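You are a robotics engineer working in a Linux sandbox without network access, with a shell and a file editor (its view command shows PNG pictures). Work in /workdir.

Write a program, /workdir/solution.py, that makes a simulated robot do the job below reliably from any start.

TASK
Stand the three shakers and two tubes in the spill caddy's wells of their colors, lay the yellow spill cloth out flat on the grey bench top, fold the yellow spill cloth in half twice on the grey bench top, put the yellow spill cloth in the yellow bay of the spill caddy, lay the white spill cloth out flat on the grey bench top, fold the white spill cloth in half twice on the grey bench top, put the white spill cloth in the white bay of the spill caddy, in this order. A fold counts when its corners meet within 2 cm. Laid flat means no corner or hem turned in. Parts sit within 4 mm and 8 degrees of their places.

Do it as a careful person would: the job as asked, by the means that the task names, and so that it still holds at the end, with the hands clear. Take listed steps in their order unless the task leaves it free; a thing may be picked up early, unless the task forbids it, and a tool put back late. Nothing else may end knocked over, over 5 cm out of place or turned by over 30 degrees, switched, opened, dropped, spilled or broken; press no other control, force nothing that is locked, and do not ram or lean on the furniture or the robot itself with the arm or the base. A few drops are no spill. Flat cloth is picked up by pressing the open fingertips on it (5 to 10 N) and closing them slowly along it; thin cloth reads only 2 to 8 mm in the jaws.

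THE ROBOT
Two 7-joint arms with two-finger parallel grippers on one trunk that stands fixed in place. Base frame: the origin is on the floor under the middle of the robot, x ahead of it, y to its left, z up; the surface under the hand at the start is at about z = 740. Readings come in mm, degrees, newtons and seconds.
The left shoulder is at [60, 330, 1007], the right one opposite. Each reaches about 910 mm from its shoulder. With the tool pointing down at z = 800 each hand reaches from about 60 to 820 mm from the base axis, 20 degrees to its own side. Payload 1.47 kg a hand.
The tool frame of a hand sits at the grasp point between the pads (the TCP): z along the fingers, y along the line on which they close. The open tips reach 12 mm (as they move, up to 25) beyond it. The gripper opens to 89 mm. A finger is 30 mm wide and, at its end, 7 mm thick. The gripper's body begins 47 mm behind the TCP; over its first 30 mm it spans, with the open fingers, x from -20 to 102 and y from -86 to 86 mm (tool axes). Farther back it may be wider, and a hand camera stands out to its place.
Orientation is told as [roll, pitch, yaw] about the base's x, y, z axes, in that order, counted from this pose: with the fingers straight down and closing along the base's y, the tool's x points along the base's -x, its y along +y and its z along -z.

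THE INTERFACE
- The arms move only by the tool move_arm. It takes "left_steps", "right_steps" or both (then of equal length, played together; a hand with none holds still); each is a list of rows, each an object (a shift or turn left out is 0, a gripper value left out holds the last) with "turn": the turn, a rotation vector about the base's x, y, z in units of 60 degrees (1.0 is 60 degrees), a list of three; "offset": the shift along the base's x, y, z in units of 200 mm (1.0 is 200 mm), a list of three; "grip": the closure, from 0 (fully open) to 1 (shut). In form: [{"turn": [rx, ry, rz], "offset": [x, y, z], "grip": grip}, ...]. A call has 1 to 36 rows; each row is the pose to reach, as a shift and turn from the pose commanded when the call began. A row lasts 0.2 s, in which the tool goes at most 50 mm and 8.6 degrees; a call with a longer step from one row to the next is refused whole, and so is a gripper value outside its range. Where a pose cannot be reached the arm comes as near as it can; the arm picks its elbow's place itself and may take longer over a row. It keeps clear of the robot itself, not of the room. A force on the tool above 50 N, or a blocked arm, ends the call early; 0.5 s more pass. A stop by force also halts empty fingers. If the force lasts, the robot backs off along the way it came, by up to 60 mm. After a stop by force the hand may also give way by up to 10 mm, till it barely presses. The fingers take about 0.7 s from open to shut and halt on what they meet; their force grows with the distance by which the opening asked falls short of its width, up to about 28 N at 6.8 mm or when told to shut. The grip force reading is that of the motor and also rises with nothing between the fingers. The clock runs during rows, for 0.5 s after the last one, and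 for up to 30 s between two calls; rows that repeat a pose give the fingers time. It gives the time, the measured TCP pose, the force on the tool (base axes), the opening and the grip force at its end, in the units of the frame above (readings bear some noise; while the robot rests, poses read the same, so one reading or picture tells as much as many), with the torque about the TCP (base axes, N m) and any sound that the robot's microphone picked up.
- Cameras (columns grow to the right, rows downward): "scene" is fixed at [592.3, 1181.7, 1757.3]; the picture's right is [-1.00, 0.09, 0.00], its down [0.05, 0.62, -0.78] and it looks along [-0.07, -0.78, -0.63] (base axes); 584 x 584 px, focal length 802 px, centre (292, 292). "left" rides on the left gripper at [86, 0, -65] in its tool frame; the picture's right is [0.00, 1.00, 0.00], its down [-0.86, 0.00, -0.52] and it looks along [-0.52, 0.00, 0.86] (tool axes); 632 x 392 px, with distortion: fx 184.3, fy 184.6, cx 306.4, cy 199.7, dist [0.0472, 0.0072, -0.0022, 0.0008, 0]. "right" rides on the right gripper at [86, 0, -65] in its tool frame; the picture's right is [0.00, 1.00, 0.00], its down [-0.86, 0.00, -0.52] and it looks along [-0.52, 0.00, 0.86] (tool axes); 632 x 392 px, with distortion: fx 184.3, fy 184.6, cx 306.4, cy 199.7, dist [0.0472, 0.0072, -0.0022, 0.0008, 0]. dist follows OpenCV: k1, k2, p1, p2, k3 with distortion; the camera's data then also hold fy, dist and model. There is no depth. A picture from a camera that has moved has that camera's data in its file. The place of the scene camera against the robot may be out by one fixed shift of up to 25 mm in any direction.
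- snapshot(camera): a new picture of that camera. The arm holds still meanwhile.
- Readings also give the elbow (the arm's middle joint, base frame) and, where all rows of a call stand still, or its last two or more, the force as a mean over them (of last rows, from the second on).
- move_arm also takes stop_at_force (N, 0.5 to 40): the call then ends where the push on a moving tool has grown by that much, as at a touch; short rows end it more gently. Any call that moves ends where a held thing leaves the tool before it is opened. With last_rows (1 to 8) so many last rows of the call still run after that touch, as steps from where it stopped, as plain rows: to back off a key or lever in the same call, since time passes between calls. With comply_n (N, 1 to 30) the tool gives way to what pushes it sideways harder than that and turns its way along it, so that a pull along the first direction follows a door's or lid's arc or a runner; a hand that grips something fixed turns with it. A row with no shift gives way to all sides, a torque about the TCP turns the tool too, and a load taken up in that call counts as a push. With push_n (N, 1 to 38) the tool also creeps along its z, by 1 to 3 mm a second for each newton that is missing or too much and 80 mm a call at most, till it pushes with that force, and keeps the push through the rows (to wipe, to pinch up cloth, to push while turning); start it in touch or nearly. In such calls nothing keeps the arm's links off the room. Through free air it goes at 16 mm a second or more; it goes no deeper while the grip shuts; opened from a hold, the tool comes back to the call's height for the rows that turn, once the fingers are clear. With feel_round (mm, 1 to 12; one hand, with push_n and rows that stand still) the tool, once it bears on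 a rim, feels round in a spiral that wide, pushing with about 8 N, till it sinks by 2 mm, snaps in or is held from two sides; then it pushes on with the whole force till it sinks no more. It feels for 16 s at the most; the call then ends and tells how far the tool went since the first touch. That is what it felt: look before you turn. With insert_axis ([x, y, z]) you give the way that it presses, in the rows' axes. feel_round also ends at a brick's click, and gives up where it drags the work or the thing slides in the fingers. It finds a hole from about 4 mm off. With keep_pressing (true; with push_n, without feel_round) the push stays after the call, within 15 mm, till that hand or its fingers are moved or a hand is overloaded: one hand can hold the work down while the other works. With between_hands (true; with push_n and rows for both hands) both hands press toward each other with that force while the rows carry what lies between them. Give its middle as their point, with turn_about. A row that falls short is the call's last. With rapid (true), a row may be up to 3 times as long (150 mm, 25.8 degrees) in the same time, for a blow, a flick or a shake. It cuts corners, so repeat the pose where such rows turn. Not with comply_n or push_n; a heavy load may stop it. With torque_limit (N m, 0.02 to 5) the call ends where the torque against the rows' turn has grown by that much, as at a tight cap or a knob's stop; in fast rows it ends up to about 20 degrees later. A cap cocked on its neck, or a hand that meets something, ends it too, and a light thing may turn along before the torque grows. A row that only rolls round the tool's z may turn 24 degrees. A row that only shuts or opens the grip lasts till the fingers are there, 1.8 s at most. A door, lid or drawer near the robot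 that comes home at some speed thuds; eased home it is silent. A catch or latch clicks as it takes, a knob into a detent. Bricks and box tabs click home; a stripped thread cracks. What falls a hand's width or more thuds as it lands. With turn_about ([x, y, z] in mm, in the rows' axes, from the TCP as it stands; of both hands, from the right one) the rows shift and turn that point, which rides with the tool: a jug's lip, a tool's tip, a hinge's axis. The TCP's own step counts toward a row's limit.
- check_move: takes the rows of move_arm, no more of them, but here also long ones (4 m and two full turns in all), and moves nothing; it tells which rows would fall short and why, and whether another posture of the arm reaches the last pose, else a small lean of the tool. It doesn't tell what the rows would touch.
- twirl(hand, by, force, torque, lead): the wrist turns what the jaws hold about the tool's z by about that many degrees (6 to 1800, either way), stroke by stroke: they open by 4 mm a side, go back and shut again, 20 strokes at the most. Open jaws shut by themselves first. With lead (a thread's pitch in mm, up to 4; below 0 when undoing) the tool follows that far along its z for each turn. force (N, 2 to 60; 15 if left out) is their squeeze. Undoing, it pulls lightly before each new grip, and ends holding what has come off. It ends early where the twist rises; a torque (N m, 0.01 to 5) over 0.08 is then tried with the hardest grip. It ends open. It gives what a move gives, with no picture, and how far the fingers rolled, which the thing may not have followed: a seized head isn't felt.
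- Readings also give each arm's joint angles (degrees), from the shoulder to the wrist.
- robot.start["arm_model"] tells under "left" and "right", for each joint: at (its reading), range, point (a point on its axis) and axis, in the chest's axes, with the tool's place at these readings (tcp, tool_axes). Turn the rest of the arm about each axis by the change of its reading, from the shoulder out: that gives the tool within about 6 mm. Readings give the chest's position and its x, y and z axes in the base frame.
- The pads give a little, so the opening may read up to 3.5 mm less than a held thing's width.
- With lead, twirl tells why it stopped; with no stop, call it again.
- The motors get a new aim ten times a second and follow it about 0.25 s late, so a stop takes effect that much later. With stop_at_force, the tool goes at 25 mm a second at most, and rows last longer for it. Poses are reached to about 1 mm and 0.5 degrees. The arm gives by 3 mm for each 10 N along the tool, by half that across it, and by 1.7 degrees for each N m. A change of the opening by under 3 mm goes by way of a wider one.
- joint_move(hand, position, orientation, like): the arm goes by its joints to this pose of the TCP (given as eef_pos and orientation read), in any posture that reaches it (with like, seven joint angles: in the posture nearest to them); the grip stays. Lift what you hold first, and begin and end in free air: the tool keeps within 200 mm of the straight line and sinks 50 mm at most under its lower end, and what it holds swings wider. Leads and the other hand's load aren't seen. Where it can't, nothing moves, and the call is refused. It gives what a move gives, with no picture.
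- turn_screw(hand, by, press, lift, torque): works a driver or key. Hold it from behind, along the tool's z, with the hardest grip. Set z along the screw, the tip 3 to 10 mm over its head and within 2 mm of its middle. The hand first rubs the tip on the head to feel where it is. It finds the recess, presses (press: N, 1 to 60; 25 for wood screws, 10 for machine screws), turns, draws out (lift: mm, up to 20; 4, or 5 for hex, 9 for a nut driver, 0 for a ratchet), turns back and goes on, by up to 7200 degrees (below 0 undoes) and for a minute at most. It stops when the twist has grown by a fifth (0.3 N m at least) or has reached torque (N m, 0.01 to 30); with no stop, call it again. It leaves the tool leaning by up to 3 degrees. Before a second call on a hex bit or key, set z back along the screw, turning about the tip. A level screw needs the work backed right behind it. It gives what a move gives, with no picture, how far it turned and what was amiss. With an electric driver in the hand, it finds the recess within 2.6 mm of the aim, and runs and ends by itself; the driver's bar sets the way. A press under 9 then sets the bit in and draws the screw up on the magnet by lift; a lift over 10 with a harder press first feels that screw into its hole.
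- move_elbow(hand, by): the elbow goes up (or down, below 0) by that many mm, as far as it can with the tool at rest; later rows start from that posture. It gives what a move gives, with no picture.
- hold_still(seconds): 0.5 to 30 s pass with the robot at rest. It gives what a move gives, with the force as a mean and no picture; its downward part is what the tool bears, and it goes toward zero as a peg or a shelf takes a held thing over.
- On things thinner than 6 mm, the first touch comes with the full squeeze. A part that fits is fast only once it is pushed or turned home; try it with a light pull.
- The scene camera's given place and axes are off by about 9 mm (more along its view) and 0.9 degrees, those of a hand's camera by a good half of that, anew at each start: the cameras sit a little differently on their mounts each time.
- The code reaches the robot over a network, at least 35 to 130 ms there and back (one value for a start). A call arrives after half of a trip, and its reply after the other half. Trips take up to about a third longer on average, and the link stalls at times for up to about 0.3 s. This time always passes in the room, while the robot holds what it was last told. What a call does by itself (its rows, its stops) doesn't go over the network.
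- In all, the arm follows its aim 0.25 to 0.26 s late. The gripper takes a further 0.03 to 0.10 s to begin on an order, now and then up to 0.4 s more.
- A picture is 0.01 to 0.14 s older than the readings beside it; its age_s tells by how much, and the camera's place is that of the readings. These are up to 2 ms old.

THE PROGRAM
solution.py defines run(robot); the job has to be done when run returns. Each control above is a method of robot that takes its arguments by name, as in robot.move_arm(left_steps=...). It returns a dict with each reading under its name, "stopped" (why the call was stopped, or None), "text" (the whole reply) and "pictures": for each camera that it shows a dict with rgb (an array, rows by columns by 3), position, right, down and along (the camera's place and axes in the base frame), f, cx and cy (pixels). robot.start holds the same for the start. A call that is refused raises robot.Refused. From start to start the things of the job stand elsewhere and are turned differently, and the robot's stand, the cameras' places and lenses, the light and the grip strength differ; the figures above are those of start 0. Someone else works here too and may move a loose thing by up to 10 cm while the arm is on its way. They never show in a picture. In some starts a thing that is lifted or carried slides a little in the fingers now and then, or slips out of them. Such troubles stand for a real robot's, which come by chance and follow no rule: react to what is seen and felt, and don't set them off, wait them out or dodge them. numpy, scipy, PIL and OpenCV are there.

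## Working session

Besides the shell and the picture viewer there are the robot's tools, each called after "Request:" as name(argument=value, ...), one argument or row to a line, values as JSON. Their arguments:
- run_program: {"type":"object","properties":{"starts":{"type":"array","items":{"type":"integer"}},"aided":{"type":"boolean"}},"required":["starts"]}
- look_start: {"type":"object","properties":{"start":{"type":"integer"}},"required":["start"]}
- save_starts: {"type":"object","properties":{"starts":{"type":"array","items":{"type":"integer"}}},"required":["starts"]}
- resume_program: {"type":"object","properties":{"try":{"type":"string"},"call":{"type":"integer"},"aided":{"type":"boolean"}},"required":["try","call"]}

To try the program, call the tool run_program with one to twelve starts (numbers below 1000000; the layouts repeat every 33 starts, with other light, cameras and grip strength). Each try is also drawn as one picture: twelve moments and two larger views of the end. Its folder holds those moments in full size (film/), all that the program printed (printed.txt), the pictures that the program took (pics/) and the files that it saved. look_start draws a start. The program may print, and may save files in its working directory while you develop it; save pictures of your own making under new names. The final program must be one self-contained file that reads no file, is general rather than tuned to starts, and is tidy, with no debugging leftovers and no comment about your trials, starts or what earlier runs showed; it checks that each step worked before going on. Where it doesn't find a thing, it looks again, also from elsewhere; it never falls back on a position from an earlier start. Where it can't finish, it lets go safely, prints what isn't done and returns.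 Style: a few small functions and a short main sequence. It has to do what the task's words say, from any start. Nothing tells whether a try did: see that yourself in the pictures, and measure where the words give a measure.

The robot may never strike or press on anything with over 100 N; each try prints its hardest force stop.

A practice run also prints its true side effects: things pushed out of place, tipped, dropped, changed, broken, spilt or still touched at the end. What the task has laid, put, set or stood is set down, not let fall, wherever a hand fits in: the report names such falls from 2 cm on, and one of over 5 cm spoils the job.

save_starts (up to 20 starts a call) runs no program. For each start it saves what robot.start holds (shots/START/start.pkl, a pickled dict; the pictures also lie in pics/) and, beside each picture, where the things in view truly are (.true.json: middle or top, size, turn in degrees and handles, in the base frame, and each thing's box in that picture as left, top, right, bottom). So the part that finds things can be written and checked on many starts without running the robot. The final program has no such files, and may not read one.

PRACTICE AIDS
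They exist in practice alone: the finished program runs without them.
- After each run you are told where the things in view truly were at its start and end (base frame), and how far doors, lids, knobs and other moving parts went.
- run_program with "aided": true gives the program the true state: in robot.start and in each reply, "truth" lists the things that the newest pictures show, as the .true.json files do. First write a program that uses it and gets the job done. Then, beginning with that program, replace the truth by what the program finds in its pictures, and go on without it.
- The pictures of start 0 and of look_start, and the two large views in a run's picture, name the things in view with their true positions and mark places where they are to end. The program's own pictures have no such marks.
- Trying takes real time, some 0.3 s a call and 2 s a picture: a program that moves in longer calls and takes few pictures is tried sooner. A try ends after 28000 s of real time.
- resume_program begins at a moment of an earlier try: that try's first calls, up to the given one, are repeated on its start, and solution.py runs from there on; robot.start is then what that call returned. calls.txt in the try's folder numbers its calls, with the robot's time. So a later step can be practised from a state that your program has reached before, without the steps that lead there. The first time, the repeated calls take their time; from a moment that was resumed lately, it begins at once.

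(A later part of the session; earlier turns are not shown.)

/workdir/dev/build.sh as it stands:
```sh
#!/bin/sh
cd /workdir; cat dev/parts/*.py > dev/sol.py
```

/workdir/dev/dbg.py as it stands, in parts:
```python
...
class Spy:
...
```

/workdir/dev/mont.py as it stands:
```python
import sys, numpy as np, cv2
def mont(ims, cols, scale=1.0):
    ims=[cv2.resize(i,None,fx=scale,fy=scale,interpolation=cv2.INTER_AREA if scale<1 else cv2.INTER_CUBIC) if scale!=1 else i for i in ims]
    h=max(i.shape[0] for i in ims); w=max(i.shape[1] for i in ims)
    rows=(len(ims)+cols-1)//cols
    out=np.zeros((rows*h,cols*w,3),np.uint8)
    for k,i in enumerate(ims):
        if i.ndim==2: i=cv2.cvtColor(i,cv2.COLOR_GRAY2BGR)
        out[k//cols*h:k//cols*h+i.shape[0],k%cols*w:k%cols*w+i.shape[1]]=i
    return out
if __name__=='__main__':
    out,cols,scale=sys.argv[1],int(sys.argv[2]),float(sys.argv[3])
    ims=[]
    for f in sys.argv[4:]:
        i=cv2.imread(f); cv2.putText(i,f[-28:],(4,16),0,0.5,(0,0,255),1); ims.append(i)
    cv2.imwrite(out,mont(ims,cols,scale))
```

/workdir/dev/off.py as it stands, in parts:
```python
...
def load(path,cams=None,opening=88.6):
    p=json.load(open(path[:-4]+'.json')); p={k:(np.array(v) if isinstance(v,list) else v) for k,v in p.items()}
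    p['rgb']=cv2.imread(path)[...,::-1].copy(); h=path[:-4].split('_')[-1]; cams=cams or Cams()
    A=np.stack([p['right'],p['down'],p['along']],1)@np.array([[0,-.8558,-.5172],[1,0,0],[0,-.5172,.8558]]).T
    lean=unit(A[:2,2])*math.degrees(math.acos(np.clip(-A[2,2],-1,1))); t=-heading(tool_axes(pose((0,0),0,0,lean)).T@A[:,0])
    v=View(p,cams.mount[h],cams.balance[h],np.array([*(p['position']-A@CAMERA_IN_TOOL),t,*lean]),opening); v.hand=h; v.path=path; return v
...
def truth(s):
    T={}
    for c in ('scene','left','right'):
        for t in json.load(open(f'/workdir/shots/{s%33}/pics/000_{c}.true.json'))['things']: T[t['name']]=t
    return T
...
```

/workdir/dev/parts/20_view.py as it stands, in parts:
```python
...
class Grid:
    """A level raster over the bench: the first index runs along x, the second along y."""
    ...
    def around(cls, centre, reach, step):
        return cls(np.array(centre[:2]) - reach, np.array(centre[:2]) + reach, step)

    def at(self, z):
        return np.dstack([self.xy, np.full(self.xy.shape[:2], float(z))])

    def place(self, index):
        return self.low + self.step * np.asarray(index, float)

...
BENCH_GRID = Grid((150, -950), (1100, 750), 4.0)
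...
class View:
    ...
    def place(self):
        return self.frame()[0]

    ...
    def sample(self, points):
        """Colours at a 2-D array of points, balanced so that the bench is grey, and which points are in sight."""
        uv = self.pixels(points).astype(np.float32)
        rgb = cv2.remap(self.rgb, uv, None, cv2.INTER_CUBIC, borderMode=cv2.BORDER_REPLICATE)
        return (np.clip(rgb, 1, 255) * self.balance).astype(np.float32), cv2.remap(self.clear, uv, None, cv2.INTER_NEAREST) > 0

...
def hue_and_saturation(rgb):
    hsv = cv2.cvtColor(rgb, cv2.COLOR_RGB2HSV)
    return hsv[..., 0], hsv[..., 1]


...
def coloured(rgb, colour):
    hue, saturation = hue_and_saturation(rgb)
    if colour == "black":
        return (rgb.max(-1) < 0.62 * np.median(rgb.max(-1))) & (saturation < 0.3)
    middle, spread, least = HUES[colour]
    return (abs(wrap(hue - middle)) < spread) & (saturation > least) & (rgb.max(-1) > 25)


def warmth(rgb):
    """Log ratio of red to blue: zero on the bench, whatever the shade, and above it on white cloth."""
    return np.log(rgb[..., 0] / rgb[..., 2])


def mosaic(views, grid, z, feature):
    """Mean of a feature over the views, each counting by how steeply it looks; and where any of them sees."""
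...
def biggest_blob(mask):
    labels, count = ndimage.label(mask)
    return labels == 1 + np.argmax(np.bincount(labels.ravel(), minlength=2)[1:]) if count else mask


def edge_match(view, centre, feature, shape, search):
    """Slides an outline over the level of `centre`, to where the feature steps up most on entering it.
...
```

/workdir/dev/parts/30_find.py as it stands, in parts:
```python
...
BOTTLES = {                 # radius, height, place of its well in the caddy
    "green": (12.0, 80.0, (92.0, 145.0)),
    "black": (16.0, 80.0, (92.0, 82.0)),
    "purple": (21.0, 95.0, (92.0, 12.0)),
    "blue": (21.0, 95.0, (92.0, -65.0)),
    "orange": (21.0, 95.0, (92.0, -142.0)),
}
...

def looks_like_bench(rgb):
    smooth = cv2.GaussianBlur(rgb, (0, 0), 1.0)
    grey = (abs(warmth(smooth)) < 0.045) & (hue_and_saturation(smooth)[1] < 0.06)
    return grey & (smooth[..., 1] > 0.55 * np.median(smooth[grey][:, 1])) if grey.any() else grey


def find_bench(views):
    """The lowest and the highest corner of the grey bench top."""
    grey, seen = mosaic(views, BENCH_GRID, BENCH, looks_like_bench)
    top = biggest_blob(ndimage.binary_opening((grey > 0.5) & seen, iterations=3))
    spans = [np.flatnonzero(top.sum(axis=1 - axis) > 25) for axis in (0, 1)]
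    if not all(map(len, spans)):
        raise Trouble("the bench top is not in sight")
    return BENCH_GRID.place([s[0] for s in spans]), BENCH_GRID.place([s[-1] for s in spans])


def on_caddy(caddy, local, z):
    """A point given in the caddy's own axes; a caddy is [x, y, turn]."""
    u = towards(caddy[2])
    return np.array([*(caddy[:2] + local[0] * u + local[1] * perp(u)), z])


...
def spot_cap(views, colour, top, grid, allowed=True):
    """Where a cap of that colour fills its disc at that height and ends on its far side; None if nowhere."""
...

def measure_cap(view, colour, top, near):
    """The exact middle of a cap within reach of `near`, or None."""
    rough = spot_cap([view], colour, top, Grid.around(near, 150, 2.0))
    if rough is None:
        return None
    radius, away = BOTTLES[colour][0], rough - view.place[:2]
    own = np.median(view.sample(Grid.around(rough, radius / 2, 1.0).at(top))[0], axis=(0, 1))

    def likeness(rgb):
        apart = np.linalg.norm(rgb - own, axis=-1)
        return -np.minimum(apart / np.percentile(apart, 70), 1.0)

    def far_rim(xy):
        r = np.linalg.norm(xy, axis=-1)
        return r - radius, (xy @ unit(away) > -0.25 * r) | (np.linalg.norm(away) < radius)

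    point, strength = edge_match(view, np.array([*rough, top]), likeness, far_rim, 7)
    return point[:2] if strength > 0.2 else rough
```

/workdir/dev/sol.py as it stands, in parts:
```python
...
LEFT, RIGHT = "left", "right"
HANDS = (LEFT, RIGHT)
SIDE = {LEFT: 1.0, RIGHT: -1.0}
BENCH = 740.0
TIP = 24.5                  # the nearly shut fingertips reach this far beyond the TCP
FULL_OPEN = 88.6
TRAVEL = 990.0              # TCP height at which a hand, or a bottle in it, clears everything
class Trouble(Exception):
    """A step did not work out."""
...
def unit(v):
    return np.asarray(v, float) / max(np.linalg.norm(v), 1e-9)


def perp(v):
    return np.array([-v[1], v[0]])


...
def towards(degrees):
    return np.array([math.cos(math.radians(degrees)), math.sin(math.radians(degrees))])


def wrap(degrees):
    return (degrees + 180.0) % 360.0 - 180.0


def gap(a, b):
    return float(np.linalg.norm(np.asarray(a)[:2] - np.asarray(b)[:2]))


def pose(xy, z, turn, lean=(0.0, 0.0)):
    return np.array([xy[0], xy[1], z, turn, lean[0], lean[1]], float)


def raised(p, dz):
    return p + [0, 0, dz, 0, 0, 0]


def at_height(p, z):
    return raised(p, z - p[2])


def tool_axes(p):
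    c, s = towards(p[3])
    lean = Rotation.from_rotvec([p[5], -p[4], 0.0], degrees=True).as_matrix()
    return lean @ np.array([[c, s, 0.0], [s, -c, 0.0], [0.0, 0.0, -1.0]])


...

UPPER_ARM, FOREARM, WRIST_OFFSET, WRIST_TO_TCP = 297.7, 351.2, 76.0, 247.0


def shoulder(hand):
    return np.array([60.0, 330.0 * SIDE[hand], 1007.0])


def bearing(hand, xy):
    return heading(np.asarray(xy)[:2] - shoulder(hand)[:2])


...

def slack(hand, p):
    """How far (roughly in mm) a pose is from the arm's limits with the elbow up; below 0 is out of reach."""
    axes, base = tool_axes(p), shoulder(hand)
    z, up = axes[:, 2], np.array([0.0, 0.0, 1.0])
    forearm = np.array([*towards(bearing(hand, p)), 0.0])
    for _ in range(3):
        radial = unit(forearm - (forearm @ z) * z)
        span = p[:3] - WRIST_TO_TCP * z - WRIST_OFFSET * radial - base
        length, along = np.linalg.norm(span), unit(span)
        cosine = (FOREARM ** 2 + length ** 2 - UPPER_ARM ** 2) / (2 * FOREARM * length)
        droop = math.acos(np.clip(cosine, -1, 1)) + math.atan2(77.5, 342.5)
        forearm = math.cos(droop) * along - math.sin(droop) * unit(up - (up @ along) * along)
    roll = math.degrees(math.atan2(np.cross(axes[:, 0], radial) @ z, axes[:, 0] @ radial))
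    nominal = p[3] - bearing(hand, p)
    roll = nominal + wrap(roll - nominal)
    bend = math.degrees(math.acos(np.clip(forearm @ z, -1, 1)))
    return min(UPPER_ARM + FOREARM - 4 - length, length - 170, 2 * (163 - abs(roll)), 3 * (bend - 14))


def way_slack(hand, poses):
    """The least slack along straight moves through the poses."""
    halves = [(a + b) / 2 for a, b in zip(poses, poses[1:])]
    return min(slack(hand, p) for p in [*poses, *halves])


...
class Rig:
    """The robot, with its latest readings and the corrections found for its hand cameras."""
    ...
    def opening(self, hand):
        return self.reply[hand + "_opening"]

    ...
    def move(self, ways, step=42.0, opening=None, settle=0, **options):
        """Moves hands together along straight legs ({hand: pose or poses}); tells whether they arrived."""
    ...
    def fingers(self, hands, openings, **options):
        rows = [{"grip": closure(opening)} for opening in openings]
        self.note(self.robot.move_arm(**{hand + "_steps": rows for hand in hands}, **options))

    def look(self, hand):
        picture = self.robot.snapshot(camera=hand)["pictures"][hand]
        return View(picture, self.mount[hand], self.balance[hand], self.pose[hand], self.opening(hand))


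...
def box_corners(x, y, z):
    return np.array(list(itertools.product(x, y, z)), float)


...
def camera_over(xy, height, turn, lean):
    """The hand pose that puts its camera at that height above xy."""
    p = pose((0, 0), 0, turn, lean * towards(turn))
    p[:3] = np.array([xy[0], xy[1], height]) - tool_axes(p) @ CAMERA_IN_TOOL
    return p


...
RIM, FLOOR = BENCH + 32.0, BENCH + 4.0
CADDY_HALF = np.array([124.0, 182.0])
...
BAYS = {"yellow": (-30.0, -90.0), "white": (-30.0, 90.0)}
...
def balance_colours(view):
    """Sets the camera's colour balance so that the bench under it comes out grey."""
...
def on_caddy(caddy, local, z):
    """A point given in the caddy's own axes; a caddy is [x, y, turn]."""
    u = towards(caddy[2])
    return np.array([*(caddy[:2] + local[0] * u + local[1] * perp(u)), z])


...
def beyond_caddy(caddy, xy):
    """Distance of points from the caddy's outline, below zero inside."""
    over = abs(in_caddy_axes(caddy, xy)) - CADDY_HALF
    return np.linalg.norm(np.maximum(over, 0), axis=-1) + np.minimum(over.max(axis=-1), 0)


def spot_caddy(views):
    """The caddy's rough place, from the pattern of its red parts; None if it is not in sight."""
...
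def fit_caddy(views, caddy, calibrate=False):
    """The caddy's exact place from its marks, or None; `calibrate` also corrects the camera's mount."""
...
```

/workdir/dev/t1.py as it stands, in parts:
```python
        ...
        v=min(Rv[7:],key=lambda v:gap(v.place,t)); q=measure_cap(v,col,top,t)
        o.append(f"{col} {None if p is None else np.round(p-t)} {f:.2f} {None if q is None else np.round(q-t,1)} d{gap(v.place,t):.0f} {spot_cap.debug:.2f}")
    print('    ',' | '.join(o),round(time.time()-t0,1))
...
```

View /workdir/dev/view/a.png

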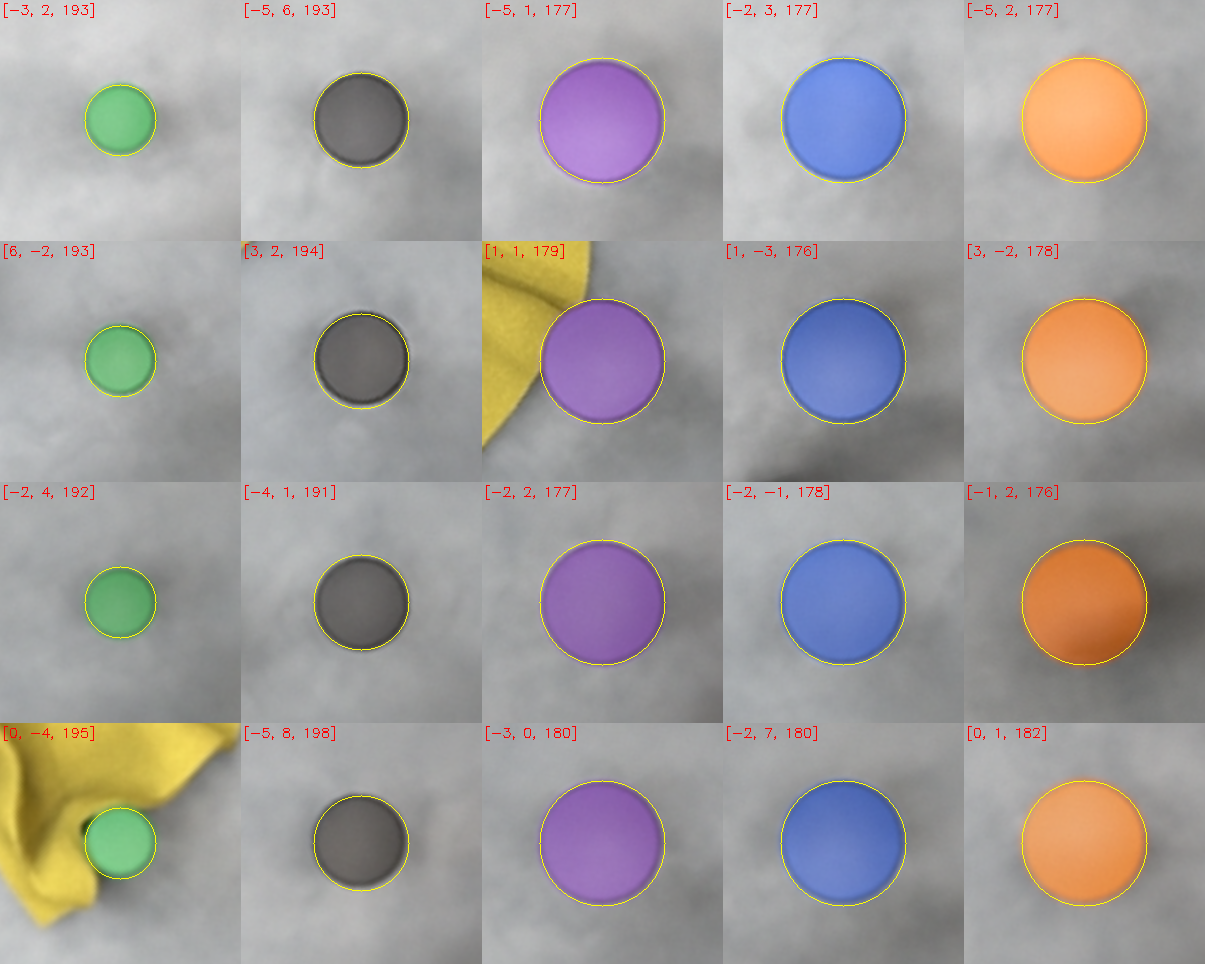

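```bash
cd /workdir/dev; python3 - <<'E'
import re
p='parts/30_find.py'; s=open(p).read()
s=s.replace('''    "green": (12.0, 80.0, (92.0, 145.0)),''','''    "green": (12.0, 80.0, (92.0, 146.0)),''').replace('(92.0, -65.0)','(92.0, -65.5)').replace('(92.0, -142.0)','(92.0, -143.5)')
a=s.index('def looks_like_bench'); b=s.index('def on_caddy')
s=s[:a]+'''def looks_like_bench(rgb):
    """Which cells of BENCH_GRID are as grey and as bright as the middle of the bench."""
    smooth = cv2.GaussianBlur(rgb, (0, 0), 1.0)
    grey = (abs(warmth(smooth)) < 0.06) & (hue_and_saturation(smooth)[1] < 0.08)
    middle = (abs(BENCH_GRID.xy - [500, 0]) < [200, 280]).all(-1)
    shade = smooth[..., 1] / np.median(smooth[middle][:, 1])
    return grey & (shade > 0.55) & (shade < 1.18)


def find_bench(views):
    """The lowest and the highest corner of the grey bench top."""
    grey, seen = mosaic(views, BENCH_GRID, BENCH, looks_like_bench)
    top = biggest_blob(ndimage.binary_opening((grey > 0.5) & seen, iterations=3))
    spans = [np.flatnonzero(top.sum(axis=1 - axis) > 25) for axis in (0, 1)]
    if not all(map(len, spans)):
        raise Trouble("the bench top is not in sight")
    return BENCH_GRID.place([s[0] for s in spans]), BENCH_GRID.place([s[-1] for s in spans])


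'''+s[b:]
a=s.index('def measure_cap')
s=s[:a]+'''def measure_cap(view, colour, top, near):
    """The exact middle of a cap within reach of `near`, or None."""
    rough = spot_cap([view], colour, top, Grid.around(near, 150, 2.0))
    if rough is None:
        return None
    radius, away = BOTTLES[colour][0], rough - view.place[:2]
    own = np.median(view.sample(Grid.around(rough, radius / 2, 1.0).at(top))[0], axis=(0, 1))
    key = -own if colour == "black" else own - own.mean()

    def far_rim(xy):
        r = np.linalg.norm(xy, axis=-1)
        return r - radius, (xy @ unit(away) > -0.3 * r) | (np.linalg.norm(away) < radius)

    point, strength = edge_match(view, np.array([*rough, top]), lambda rgb: rgb @ key / (key @ key), far_rim, 9)
    measure_cap.debug = strength, rough  #DEV
    return point[:2] if strength > 0.12 else None
'''
open(p,'w').write(s)
p='parts/20_view.py'; s=open(p).read()
s=s.replace('0.62 * np.median(rgb.max(-1))','0.7 * np.median(rgb.max(-1))')
open(p,'w').write(s)
E
sh build.sh; sed -i 's/d{gap(v.place,t):.0f} {spot_cap.debug:.2f}/d{gap(v.place,t):.0f} {spot_cap.debug:.2f} {measure_cap.debug[0]:.2f}/; /^for l,r in res/d' t1.py; python3 t1.py
```

```text
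8 bench [-6.  0.] [4. 8.] caddy [-0.03 -0.36 -2.  ] [ 0.37  0.16 -0.04] (55, np.int64(55), np.float64(0.16115803068744583)) mount [-4.59  3.29 -3.09  0.4  -0.27 -0.14]
     green [-0. -0.] 0.84 [0.4 0. ] d4 0.93 0.67 | black [-1. -0.] 0.84 [0.1 0.2] d7 0.95 0.97 | purple [-2.  0.] 0.92 [-0.9  0.5] d5 0.97 0.74 | blue [-0. -0.] 0.92 [ 0.3 -0.4] d3 0.97 0.73 | orange [ 0. -1.] 0.93 [0.5 0. ] d5 0.97 0.82 3.4
9 bench [-10.  12.] [ 4. 12.] caddy [-1.13  2.01 -1.  ] [ 0.61  0.13 -0.35] (54, np.int64(53), np.float64(0.11658714065694653)) mount [ 1.42 -0.21 -5.06  0.23  0.09 -0.52]
     green [-0. -0.] 0.87 [0.3 0. ] d6 0.94 0.69 | black [ 1. -2.] 0.77 [ 0.9 -0.4] d2 0.90 0.98 | purple [ 1. -1.] 0.89 [-0.3 -0. ] d1 0.97 1.06 | blue [-2.  2.] 0.90 [-0.1  0. ] d3 0.98 0.78 | orange [-1. -1.] 0.93 [ 0.  -0.3] d3 0.97 0.79 3.1
17 bench [0. 6.] [-10.  10.] caddy [-2.43 -3.25 -1.  ] [-0.22 -0.38 -0.51] (62, np.int64(61), np.float64(0.17676122198289113)) mount [-2.32  1.94 -2.86  0.09  0.05 -0.54]
     green [-1.  0.] 0.82 [-0.4  0.1] d4 0.94 0.63 | black [-231. -674.] 0.67 [-0.5 -0.3] d4 0.96 0.97 | purple [-0. -0.] 0.90 [-0.5 -0.2] d3 0.97 0.75 | blue [0. 1.] 0.88 [-0.1  0.5] d2 0.98 0.71 | orange None 0.34 [-0.8 -0.1] d2 0.98 0.68 3.3
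19 bench [  0. -10.] [-6.  6.] caddy [ 9.81 -1.48 -1.  ] [-0.28 -0.44 -0.26] (58, np.int64(57), np.float64(0.15859883184613466)) mount [ 2.03  3.9  12.77 -0.21 -0.56  0.26]
     green [2. 4.] 0.64 [-0.3 -1. ] d8 0.93 0.68 | black [-1. -0.] 0.79 [ 0.2 -0.5] d6 0.87 1.05 | purple None 0.22 [-0.4 -0.1] d8 0.97 0.79 | blue [-0. -0.] 0.88 [ 0.3 -0.4] d6 0.97 0.78 | orange [2. 3.] 0.86 [-0.2 -1.1] d3 0.97 0.83 3.2
27 bench [6. 4.] [-20.  16.] caddy [-0.12  0.7  -2.  ] [ 0.18 -0.16 -0.28] (59, np.int64(59), np.float64(0.15331957180346478)) mount [-3.57  2.34 -6.84 -0.13 -0.27 -0.24]
     green [-0.  4.] 0.69 [ 0.4 -0.2] d4 0.94 0.46 | black [0. 0.] 0.80 [0.6 0.8] d9 0.95 0.93 | purple [0. 1.] 0.86 [0.  0.7] d3 0.97 0.70 | blue [1. 0.] 0.92 [0.3 0.4] d7 0.97 0.72 | orange [ 0. -0.] 0.90 [0.5 0.2] d1 0.97 0.72 3.2
29 bench [-6.  0.] [8. 4.] caddy [0.09 2.41 0.  ] [-0.03  0.32  0.01] (49, np.int64(49), np.float64(0.10262081253352734)) mount [-3.89 -0.06  1.63  0.26  0.03 -0.05]
     green [ 0. -0.] 0.84 [0.7 0.3] d4 0.94 0.72 | black [-0.  1.] 0.86 [-0.2  0.9] d6 0.79 0.97 | purple [-3.  1.] 0.92 [ 0.1 -0.1] d2 0.98 0.79 | blue [-0.  0.] 0.92 [0.5 0.1] d7 0.97 0.79 | orange [-1. -1.] 0.94 [-0.  -0.1] d3 0.98 0.82 3.3
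```

```bash
cd /workdir/dev; cat > parts/40_room.py <<'E'
# ---------------------------------------------------------------- keeping track of the room

PARKED = {hand: pose((340, 400 * SIDE[hand]), 1030, 0) for hand in HANDS}
SURVEY = [
    {LEFT: pose((430, 380), 1070, 0, (14, 0)), RIGHT: pose((480, -330), 1080, 0, (18, 0))},
    {LEFT: pose((620, 230), 1070, 0, (40, 0)), RIGHT: pose((620, -150), 1070, 0, (40, 0))},
    {LEFT: pose((400, 260), 1070, 0, (14, 0)), RIGHT: pose((430, -30), 1070, 0, (14, 0))},
]


def other(hand):
    return LEFT if hand == RIGHT else RIGHT


def hand_boxes(opening):
    """Lowest and highest corners of boxes that hold the hand, in the tool's axes."""
    half = opening / 2
    return np.array([[(-16, -half - 12, -15), (16, half + 12, TIP)],
                     [(-20, -half - 42, -47), (20, half + 42, -15)],
                     [(-25, -80, -80), (105, 80, -47)],
                     [(-70, -55, -300), (105, 55, -77)]], float)


class Room:
    """Where the bench, the caddy and the bottles were last seen."""

    def __init__(self):
        self.low = self.high = self.caddy = self.bare = None
        self.bottles = {}
        self.seated = set()

    def well(self, colour):
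        return on_caddy(self.caddy, BOTTLES[colour][2], RIM)[:2]

    def inside(self, xy):
        """Distance of points from the edge of the bench, below zero outside."""
        return np.minimum(xy - self.low, self.high - xy).min(axis=-1)

    def obstacles(self, without):
        cells = Grid(-CADDY_HALF, CADDY_HALF, 12.0).xy.reshape(-1, 2)
        in_bay = np.any([(abs(cells - bay) < 82).all(-1) for bay in BAYS.values()], axis=0)
        points = [on_caddy(self.caddy, cell, RIM) for cell in cells[~in_bay]]
        for colour, (radius, height, _) in BOTTLES.items():
            xy = self.well(colour) if colour in self.seated else self.bottles.get(colour)
            if xy is not None and colour != without:
                points += [[*(xy + radius * towards(a)), z] for a in range(0, 360, 30) for z in np.linspace(BENCH, FLOOR + height, 7)]
        return np.array(points)

    def clearance(self, p, opening, obstacles):
        """The least distance of the hand from the obstacles and from the walls behind and right of the bench."""
        axes, boxes = tool_axes(p), hand_boxes(opening)
        local = ((obstacles - p[:3]) @ axes)[:, None]
        apart = np.linalg.norm(np.maximum(np.maximum(boxes[:, 0] - local, local - boxes[:, 1]), 0), axis=-1).min()
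        corners = p[:3] + np.vstack([box_corners(*box.T) for box in boxes]) @ axes.T
        return min(apart, self.high[0] - corners[:, 0].max() - 10, corners[:, 1].min() - self.low[1] - 10)


def rise(rig):
    """Brings low hands straight up, and inward as far as their reach asks."""
    for hand in HANDS:
        if rig.pose[hand][2] < TRAVEL - 50:
            up = at_height(rig.pose[hand], TRAVEL - 40)
            while slack(hand, up) < min(0, slack(hand, rig.pose[hand])) and gap(up, shoulder(hand)) > 550:
                up[:2] -= 10 * towards(bearing(hand, up))
            rig.move({hand: [at_height(rig.pose[hand], max(rig.pose[hand][2], 890)), up]})


def travel(rig, hand, goal, **options):
    """Takes one hand to a pose in free air, with the other one out of its way."""
    ways = {hand: goal}
    if gap(rig.pose[other(hand)], PARKED[other(hand)]) > 20:
        rig.move({other(hand): PARKED[other(hand)]})
    return rig.move(ways, settle=2, **options)


def look_at(rig, hand, xy, height, turn=0.0):
    """A picture from as nearly above xy as the hand reaches; `turn` counts from the arm's own direction."""
    direction = bearing(hand, xy)
    choices = (camera_over(xy - back * towards(direction), height, direction + turn * share, lean)
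               for back in range(0, 400, 25) for share in (1, 0.6) for lean in (14, 24, 34, 44))
    travel(rig, hand, next((p for p in choices if slack(hand, p) > 8), PARKED[hand]), opening=FULL_OPEN)
    return rig.look(hand)


def sweep(rig):
    """Pictures of the whole bench from both hands."""
    rise(rig)
    views = []
    for stop in SURVEY:
        rig.move(stop, opening=FULL_OPEN, settle=2)
        views += [rig.look(hand) for hand in HANDS]
    return views


def first_survey(rig, room):
    """Finds the bench and the caddy, and corrects the right camera's mount on the caddy's marks."""
    views = sweep(rig)
    for view in views[-2:]:
        balance_colours(view)
    room.low, room.high = find_bench(views)
    for _ in range(3):
        rough = spot_caddy(views)
        if rough is not None:
            spot = on_caddy(rough, (50, 0), RIM)[:2]
            close = [look_at(rig, RIGHT, spot, height, turn) for height, turn in ((1040, -100), (1020, 0), (1040, 100))]
            room.caddy = fit_caddy([view for view in views[1::2] + close], rough, calibrate=True)
            if room.caddy is not None:
                return note_bottles(room, views + close)
        views = sweep(rig)
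    raise Trouble("the spill caddy was not found")


def note_bottles(room, views):
    room.bare = mosaic(views, BENCH_GRID, BENCH, looks_like_bench)[0] > 0.5
    for colour, (_, height, _) in BOTTLES.items():
        allowed = room.inside(BENCH_GRID.xy) > 25
        if colour == "black":
            allowed &= beyond_caddy(room.caddy, BENCH_GRID.xy) > 10
        if colour not in room.seated:
            room.bottles[colour] = spot_cap(views, colour, BENCH + height, BENCH_GRID, allowed)


def survey(rig, room):
    views = sweep(rig)
    rough = spot_caddy(views)
    if rough is not None and np.linalg.norm(wrap(rough - room.caddy)) > 8:
        room.caddy = rough
    note_bottles(room, views)


def track_caddy(room, view):
    """Brings the caddy's place up to date from one picture; tells whether that worked."""
    exact = fit_caddy([view], room.caddy)
    if exact is None:
        rough = spot_caddy([view])
        exact = None if rough is None else fit_caddy([view], rough)
    if exact is not None:
        room.caddy = exact
    return exact is not None


E
cat > parts/50_bottles.py <<'E'
# ---------------------------------------------------------------- bottles

GRIP_DEPTH = 20.0           # the TCP sits this far under the top of a cap
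HOVER = 886.0               # TCP height with the fingertips just above the tallest bottle
CARRY = 945.0
LEANS = (0, 15, 28, 40, 48, 56, 63)


def jaws_for(colour):
    return 2 * BOTTLES[colour][0] + 26


def best_stance(room, hand, colour, xy, foot, lean):
    """The best pose with that lean for holding a bottle that stands at xy, or None."""
    obstacles, found = room.obstacles(without=colour), []
    for swing in range(-150, 151, 15):
        turn = bearing(hand, xy) + swing
        p = pose(xy, foot + BOTTLES[colour][1] - GRIP_DEPTH, turn, lean * towards(turn))
        reach = min(slack(hand, p), slack(hand, at_height(p, CARRY)))
        free = room.clearance(p, jaws_for(colour), obstacles) if reach > 3 else 0
        if free > 5:
            found.append((min(free, 25) + 0.3 * min(reach, 40) - 0.03 * abs(swing), swing, p))
    return max(found)[2] if found else None


def carry_way(start, end):
    """Poses at carrying height between two stances, along which a held bottle stays upright."""
    lean = np.linalg.norm(end[4:])
    return [pose(p, CARRY, p[3], lean * towards(p[3])) for p in np.linspace(start, end, 7)]


def free_spots(room, colour):
    """Bare places for putting a bottle down, those best reached by both hands first."""
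    xy = BENCH_GRID.xy[::8, ::8]
    free = (ndimage.distance_transform_edt(room.bare)[::8, ::8] * BENCH_GRID.step > 45) & (beyond_caddy(room.caddy, xy) > 70)
    for name, place in room.bottles.items():
        if place is not None and name != colour and name not in room.seated:
            free &= np.linalg.norm(xy - place, axis=-1) > 120
    return sorted(xy[free], key=lambda spot: gap(spot, (500, -20)))[:6]


def plan_transfer(room, colour, direct):
    """(hand, pick pose, put pose) for a bottle: to its well if `direct`, else to a handier spot; or None."""
    start = room.bottles[colour]
    goals = [room.well(colour)] if direct else [spot for spot in free_spots(room, colour) if gap(spot, start) > 60]
    for lean in LEANS:
        for hand in [RIGHT] if direct else [RIGHT, LEFT]:
            pick = best_stance(room, hand, colour, start, BENCH, lean)
            for goal in goals if pick is not None else []:
                put = best_stance(room, hand, colour, goal, FLOOR if direct else BENCH, lean)
                if put is not None and way_slack(hand, carry_way(pick, put)) > 0:
                    return hand, pick, put
        if direct and lean >= 40:
            break
    return None


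def holds_bottle(rig, hand, colour):
    return abs(rig.opening(hand) - 2 * BOTTLES[colour][0] + 1) < 5


def pick_bottle(rig, room, hand, colour, pick):
    """Grasps and lifts a bottle; False if it is no longer where `pick` was planned."""
    top, planned = BENCH + BOTTLES[colour][1], pick[:2].copy()
    travel(rig, hand, [at_height(pick, CARRY), at_height(pick, HOVER)], opening=jaws_for(colour))
    room.bottles[colour] = seen = measure_cap(rig.look(hand), colour, top, planned)
    if seen is None or gap(seen, planned) > 12:
        return False
    pick[:2] = seen
    rig.move({hand: at_height(pick, HOVER - 8)}, settle=1)
    if rig.move({hand: pick}, step=12, stop_at_force=5):
        rig.fingers([hand], [2 * BOTTLES[colour][0] + 6, 0])
        if holds_bottle(rig, hand, colour):
            return rig.move({hand: at_height(pick, CARRY)}, step=25) and holds_bottle(rig, hand, colour)
    let_go(rig, hand, jaws_for(colour))
    return False


def let_go(rig, hand, opening):
    rig.fingers([hand], [opening])
    rig.move({hand: at_height(rig.pose[hand], max(CARRY, rig.pose[hand][2]))}, step=25)


def lower_bottle(rig, hand, put):
    """Lowers the held bottle till it bears on something; tells whether that is as low as `put`."""
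    rig.move({hand: raised(put, -4)}, step=12, stop_at_force=4)
    return rig.pose[hand][2] < put[2] + 14


def seat_bottle(rig, room, colour, put):
    """Puts the held bottle into its well; if it will not go in, the hand rises again with it."""
    for _ in range(3):
        if not holds_bottle(rig, RIGHT, colour) or not track_caddy(room, rig.look(RIGHT)):
            return False
        shift, put[:2] = gap(put, room.well(colour)), room.well(colour)
        if shift > 15:
            put = best_stance(room, RIGHT, colour, room.well(colour), FLOOR, np.linalg.norm(put[4:]))
            if put is None or not rig.move({RIGHT: carry_way(rig.pose[RIGHT], put)}, settle=2):
                return False
            continue
        rig.move({RIGHT: at_height(put, CARRY - 10)}, settle=1)
        if lower_bottle(rig, RIGHT, put):
            return True
        if rig.pose[RIGHT][2] < put[2] + RIM - FLOOR + 6:
            rig.fingers([RIGHT], [0, 0], push_n=6, feel_round=5, insert_axis=[0, 0, -1])
            if rig.pose[RIGHT][2] < put[2] + 14 and lower_bottle(rig, RIGHT, pose(rig.pose[RIGHT], *put[2:4], put[4:])):
                return True
        rig.move({RIGHT: at_height(rig.pose[RIGHT], CARRY)}, step=25)
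        return False
    return False


def set_aside(rig, room, hand, colour, put=None):
    """Stands the held bottle on the bench."""
    lean = np.linalg.norm(rig.pose[hand][4:])
    stances = (best_stance(room, hand, colour, spot, BENCH, lean) for spot in free_spots(room, colour))
    put = next((p for p in itertools.chain([put], stances) if p is not None), None)
    if put is None:
        raise Trouble(f"there is no free spot for the {colour} bottle")
    rig.move({hand: carry_way(rig.pose[hand], put)}, settle=1)
    lower_bottle(rig, hand, put)
    let_go(rig, hand, jaws_for(colour))
    room.bottles[colour] = put[:2]


def is_seated(room, view, colour):
    cap = measure_cap(view, colour, FLOOR + BOTTLES[colour][1], room.well(colour))
    return cap is not None and gap(cap, room.well(colour)) < 5


def next_transfer(room):
    """The handiest bottle to move next, as (colour, direct, plan), or None."""
    waiting = [colour for colour, xy in room.bottles.items() if xy is not None and colour not in room.seated]
    waiting.sort(key=lambda colour: gap(room.bottles[colour], shoulder(RIGHT)))
    for direct in (True, False):
        plans = [(colour, direct, plan) for colour in waiting for plan in [plan_transfer(room, colour, direct)] if plan]
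        if plans:
            return min(plans, key=lambda choice: np.linalg.norm(choice[2][1][4:]))
    return None


def transfer(rig, room, colour, direct, plan):
    hand, pick, put = plan
    if not pick_bottle(rig, room, hand, colour, pick):
        return
    if not direct:
        return set_aside(rig, room, hand, colour, put)
    rig.move({hand: carry_way(pick, put)}, settle=2)
    if seat_bottle(rig, room, colour, put):
        let_go(rig, hand, jaws_for(colour))
        view = rig.look(hand)
        track_caddy(room, view)
        if is_seated(room, view, colour):
            room.seated.add(colour)
    elif holds_bottle(rig, hand, colour):
        return set_aside(rig, room, hand, colour)
    room.bottles[colour] = None


def stock_bottles(rig, room):
    for _ in range(20):
        if len(room.seated) == len(BOTTLES):
            return
        lost = any(room.bottles[colour] is None for colour in BOTTLES if colour not in room.seated)
        if lost:
            survey(rig, room)
        choice = next_transfer(room)
        print("transfer", room.bottles, room.seated, choice)  #DEV
        if choice is not None:
            transfer(rig, room, *choice)
        elif lost:
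            break
        else:
            survey(rig, room)
    raise Trouble("not in their wells: " + ", ".join(colour for colour in BOTTLES if colour not in room.seated))


E
sh build.sh; cat > /workdir/solution.py <<'E'
import sys; sys.path.insert(0,'/workdir/dev')
from sol import *
from dbg import *
def run(robot):
    np.set_printoptions(precision=1,suppress=True,linewidth=250)
    s=Spy(robot); rig=Rig(s); room=Room()
    try:
        first_survey(rig,room)
        print('bench',room.low,room.high,'caddy',room.caddy,'mount',rig.mount[RIGHT])
        stock_bottles(rig,room)
        print('DONE')
    except Exception: print(traceback.format_exc())
E
cat > t4.py <<'E'
from off import *
import time
np.set_printoptions(precision=0,suppress=True,linewidth=200)
for s in range(33):
    T=truth(s); r=Room(); b=np.array(T['grey bench top']['top'][:2]) if 'grey bench top' in T else None
    try:
        r.low,r.high=b-[395,596],b+[395,596]; r.caddy=np.r_[T['spill caddy']['centre'][:2],T['spill caddy']['yaw']]
        for col in BOTTLES: r.bottles[col]=np.array([x for n,x in T.items() if n.startswith(col) and 'bay' not in n][0]['centre'][:2])
    except Exception as e: print(s,'no truth',e); continue
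    r.bare=(r.inside(BENCH_GRID.xy)>0)&(BENCH_GRID.xy[...,1]<b[1]+330)
    o=[];t0=time.time()
    for k in range(12):
        if len(r.seated)==5: break
        c=next_transfer(r)
        if c is None: o.append('STUCK'); break
        col,d,(h,pick,put)=c; o.append(f"{col[:3]}{'' if d else '>'+h[0]}{np.linalg.norm(pick[4:]):.0f}")
        if d: r.seated.add(col)
        else: r.bottles[col]=put[:2]
    print(s,*o,round(time.time()-t0,1))
E
python3 t4.py
```

```text
0 ora0 blu0 pur40 bla>r15 bla0 gre>l15 STUCK 1.0
1 bla0 pur0 ora0 blu0 gre>r28 gre0 0.4
2 ora0 bla0 blu0 pur0 gre>r40 gre0 0.5
3 pur0 gre0 bla0 ora15 blu28 0.4
4 blu0 ora28 pur28 gre>r0 bla>l0 bla0 STUCK 1.3
5 gre0 blu0 ora15 pur>l0 pur0 bla>r28 bla0 0.7
6 blu0 gre0 ora0 bla0 pur15 0.3
7 ora0 bla0 gre0 blu0 pur15 0.3
8 ora0 gre0 blu0 pur28 bla>l0 bla0 0.6
9 ora15 blu28 pur28 gre>l0 gre0 bla>l0 bla0 0.9
10 bla0 blu0 ora15 pur40 gre>r0 STUCK 0.9
11 ora0 gre0 blu0 bla>l0 bla0 pur>l0 pur0 0.7
12 bla0 blu0 pur0 gre0 ora15 0.3
13 pur0 ora0 blu28 gre>r0 bla>r15 bla0 STUCK 1.3
14 gre0 pur0 blu0 bla0 ora>r28 ora0 0.5
15 blu0 pur0 bla0 ora15 gre>r15 STUCK 0.7
16 gre0 blu0 pur0 bla0 ora15 0.3
17 pur0 bla0 blu0 gre>r15 gre0 STUCK 0.8
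18 pur0 gre0 ora0 bla0 blu>r40 blu0 0.5
19 blu0 gre>l0 gre0 ora>l0 ora0 bla>r15 bla0 pur40 2.0
20 pur0 ora0 gre0 blu0 bla0 0.3
21 blu0 gre0 ora15 pur15 bla>l0 bla0 0.6
22 blu0 bla0 pur0 gre>l0 gre0 ora>l15 ora0 0.7
23 blu0 gre0 bla0 pur0 ora15 0.3
24 pur0 gre0 blu0 ora28 bla>l0 bla0 0.6
25 bla0 blu0 ora15 pur15 gre15 0.4
26 blu15 ora15 pur28 gre>l0 gre0 bla>l0 bla0 0.7
27 bla0 blu15 ora15 pur15 gre>l0 gre0 0.6
28 blu0 ora15 pur28 gre>l0 gre0 bla>l0 bla0 0.8
29 bla0 gre0 blu0 ora0 pur15 0.3
30 gre0 bla0 pur0 blu0 ora15 0.3
31 bla0 ora0 gre0 pur0 blu15 0.3
32 ora0 bla0 blu0 gre0 pur15 0.3
```

```bash
cd /workdir/dev; sed -i 's/^GRIP_DEPTH = 20.0 /GRIP_DEPTH = 15.0 /; s/^CARRY = 945.0/CARRY = 950.0/' parts/50_bottles.py; sh build.sh; python3 t4.py | grep -E "STUCK|^(0|4|10|13|15|17) "; python3 - <<'E'
import sys; sys.path.insert(0,'/workdir/dev')
from sol import *
for lean in (40,48,56,63,70,80):
    t=bearing(RIGHT,(904,-89)); print(lean,[round(slack(RIGHT,pose((904,-89),z,t,lean*towards(t)))) for z in (820,886,950)])
import pickle
d=pickle.load(open('/workdir/shots/0/start.pkl','rb')); 
for j in d['arm_model']['right'] if isinstance(d['arm_model']['right'],list) else d['arm_model']['right'].items(): print(j)
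E
```

```text
0 ora0 blu0 bla15 pur40 gre>l15 gre15 0.6
4 blu0 gre15 bla15 ora28 pur28 0.5
10 bla0 blu0 gre15 ora15 pur40 0.5
13 pur0 ora0 gre15 bla15 blu28 0.5
15 blu0 pur0 bla0 gre15 ora15 0.4
17 pur0 bla0 blu0 gre15 STUCK 0.5
40 [-17, -16, -21]
48 [-3, 1, -1]
56 [-34, -27, -11]
63 [-19, -23, -37]
70 [1, 5, -5]
80 [-34, -34, 17]
('at', [42.94, -8.13, -13.57, 111.59, -1.97, 76.32, -150.04])
('range', [[-175.0, 175.0], [-116.0, 118.0], [-175.0, 175.0], [-3.0, 181.0], [-175.0, 175.0], [-95.0, 178.0], [-175.0, 175.0]])
('point', [[60.0, -330.0, 0.0], [60.0, -330.0, 0.0], [29.7, -358.2, 290.1], [75.0, -332.8, 297.3], [380.5, -159.8, 291.6], [380.5, -159.8, 291.6], [446.4, -121.8, 194.6]])
('axis', [[0.0, 0.0, 1.0], [-0.6813, 0.7321, 0.0], [-0.1035, -0.0963, 0.99], [-0.4921, 0.8699, 0.0332], [0.8418, 0.4853, -0.2364], [-0.4995, 0.8663, -0.0002], [0.0002, -0.0001, -1.0]])
('slides', [False, False, False, False, False, False, False])
('tcp', [446.4, -121.8, 44.8])
('tool_axes', [[-1.0, -0.0001, -0.0002], [-0.0001, 1.0, -0.0001], [0.0002, -0.0001, -1.0]])
```

```bash
cd /workdir/dev; python3 - <<'E'
p='parts/10_core.py'; s=open(p).read()
a=s.index('def slack'); b=s.index('def way_slack')
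s=s[:a]+'''def slack(hand, p):
    """How far (roughly in mm) a pose is from the arm's limits with the elbow up; below 0 is out of reach."""
    axes = tool_axes(p)
    z, radial = axes[:, 2], axes[:, 0] * 0
    for _ in range(3):
        span = p[:3] - WRIST_TO_TCP * z - WRIST_OFFSET * radial - shoulder(hand)
        length, along, level = np.linalg.norm(span), unit(span), unit([*perp(span), 0.0])
        cosine = (FOREARM ** 2 + length ** 2 - UPPER_ARM ** 2) / (2 * FOREARM * length)
        droop = math.acos(np.clip(cosine, -1, 1)) + FOREARM_KINK
        under = math.cos(droop) * np.cross(level, along) - math.sin(droop) * along
        twist = math.atan(z @ level / (z @ under + math.copysign(0.1, z @ under)))
        radial = unit(np.cross(z, math.cos(twist) * level - math.sin(twist) * under))
    roll = math.degrees(math.atan2(np.cross(axes[:, 0], radial) @ z, axes[:, 0] @ radial))
    nominal = p[3] - bearing(hand, p)
    roll = nominal + wrap(roll - nominal)
    return min(UPPER_ARM + FOREARM - 3 - length, length - 165, 2 * (163 - abs(roll)), 3 * (68 - abs(math.degrees(twist))))


'''+s[b:]
s=s.replace('z, radial = axes[:, 2], axes[:, 0] * 0','z, radial = axes[:, 2], np.zeros(3)')
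s=s.replace('UPPER_ARM, FOREARM, WRIST_OFFSET, WRIST_TO_TCP = 297.7, 351.2, 76.0, 247.0','UPPER_ARM, FOREARM, WRIST_OFFSET, WRIST_TO_TCP = 297.7, 351.2, 76.0, 247.0\nFOREARM_KINK = math.radians(12.8)')
open(p,'w').write(s)
E
sh build.sh; python3 t4.py ; python3 - <<'E'
import sys; sys.path.insert(0,'/workdir/dev')
from sol import *
for lean in (40,48,56,63,70,80):
    t=bearing(RIGHT,(904,-89)); print(lean,[round(slack(RIGHT,pose((904,-89),z,t,lean*towards(t)))) for z in (820,886,950)])
print([[round(slack(h,p)) for h,p in s.items()] for s in SURVEY])
E
```

```text
0 ora0 blu0 bla15 gre40 pur40 0.8
1 bla0 pur0 ora0 blu0 gre28 0.6
2 ora0 bla0 blu0 pur0 gre40 0.6
3 pur0 gre0 bla0 ora15 blu28 0.6
4 blu0 gre15 bla15 ora28 pur28 0.7
5 gre0 blu0 ora15 bla28 pur40 0.7
6 blu0 gre0 ora0 bla0 pur15 0.5
7 ora0 bla0 gre0 blu0 pur15 0.5
8 ora0 gre0 blu0 bla15 pur28 0.6
9 bla15 gre15 ora15 blu28 pur28 0.7
10 bla0 blu0 ora15 gre15 pur40 0.7
11 ora0 gre0 blu0 bla15 pur40 0.7
12 bla0 blu0 pur0 gre0 ora15 0.5
13 gre0 pur0 ora0 bla15 blu28 0.6
14 gre0 pur0 blu0 bla0 ora28 0.6
15 blu0 pur0 bla0 gre15 ora15 0.5
16 gre0 blu0 pur0 bla0 ora15 0.5
17 pur0 bla0 blu0 gre15 ora>r56 ora0 0.8
18 pur0 gre0 ora0 bla0 blu>r40 blu0 0.8
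19 blu0 bla15 gre15 pur40 ora>l0 ora0 0.8
20 pur0 ora0 gre0 blu0 bla0 0.5
21 blu0 gre0 ora15 pur15 bla15 0.6
22 blu0 bla0 pur0 gre15 ora>l15 ora0 0.7
23 blu0 gre0 bla0 pur0 ora15 0.5
24 pur0 gre0 blu0 bla15 ora28 0.7
25 bla0 blu0 ora15 pur15 gre15 0.6
26 ora15 blu15 gre28 pur28 bla>l15 bla0 0.9
27 bla0 blu15 ora15 pur15 gre28 0.7
28 blu0 ora15 gre28 bla28 pur28 0.8
29 bla0 gre0 blu0 ora0 pur15 0.5
30 gre0 bla0 pur0 blu0 ora15 0.6
31 bla0 ora0 gre0 pur0 blu15 0.5
32 ora0 bla0 blu0 gre0 pur15 0.5
40 [-16, -15, -20]
48 [-2, 2, 0]
56 [6, 14, 15]
63 [7, 18, 23]
70 [2, 17, 25]
80 [-13, 6, 18]
[[198, 204], [159, 133], [192, 176]]
```

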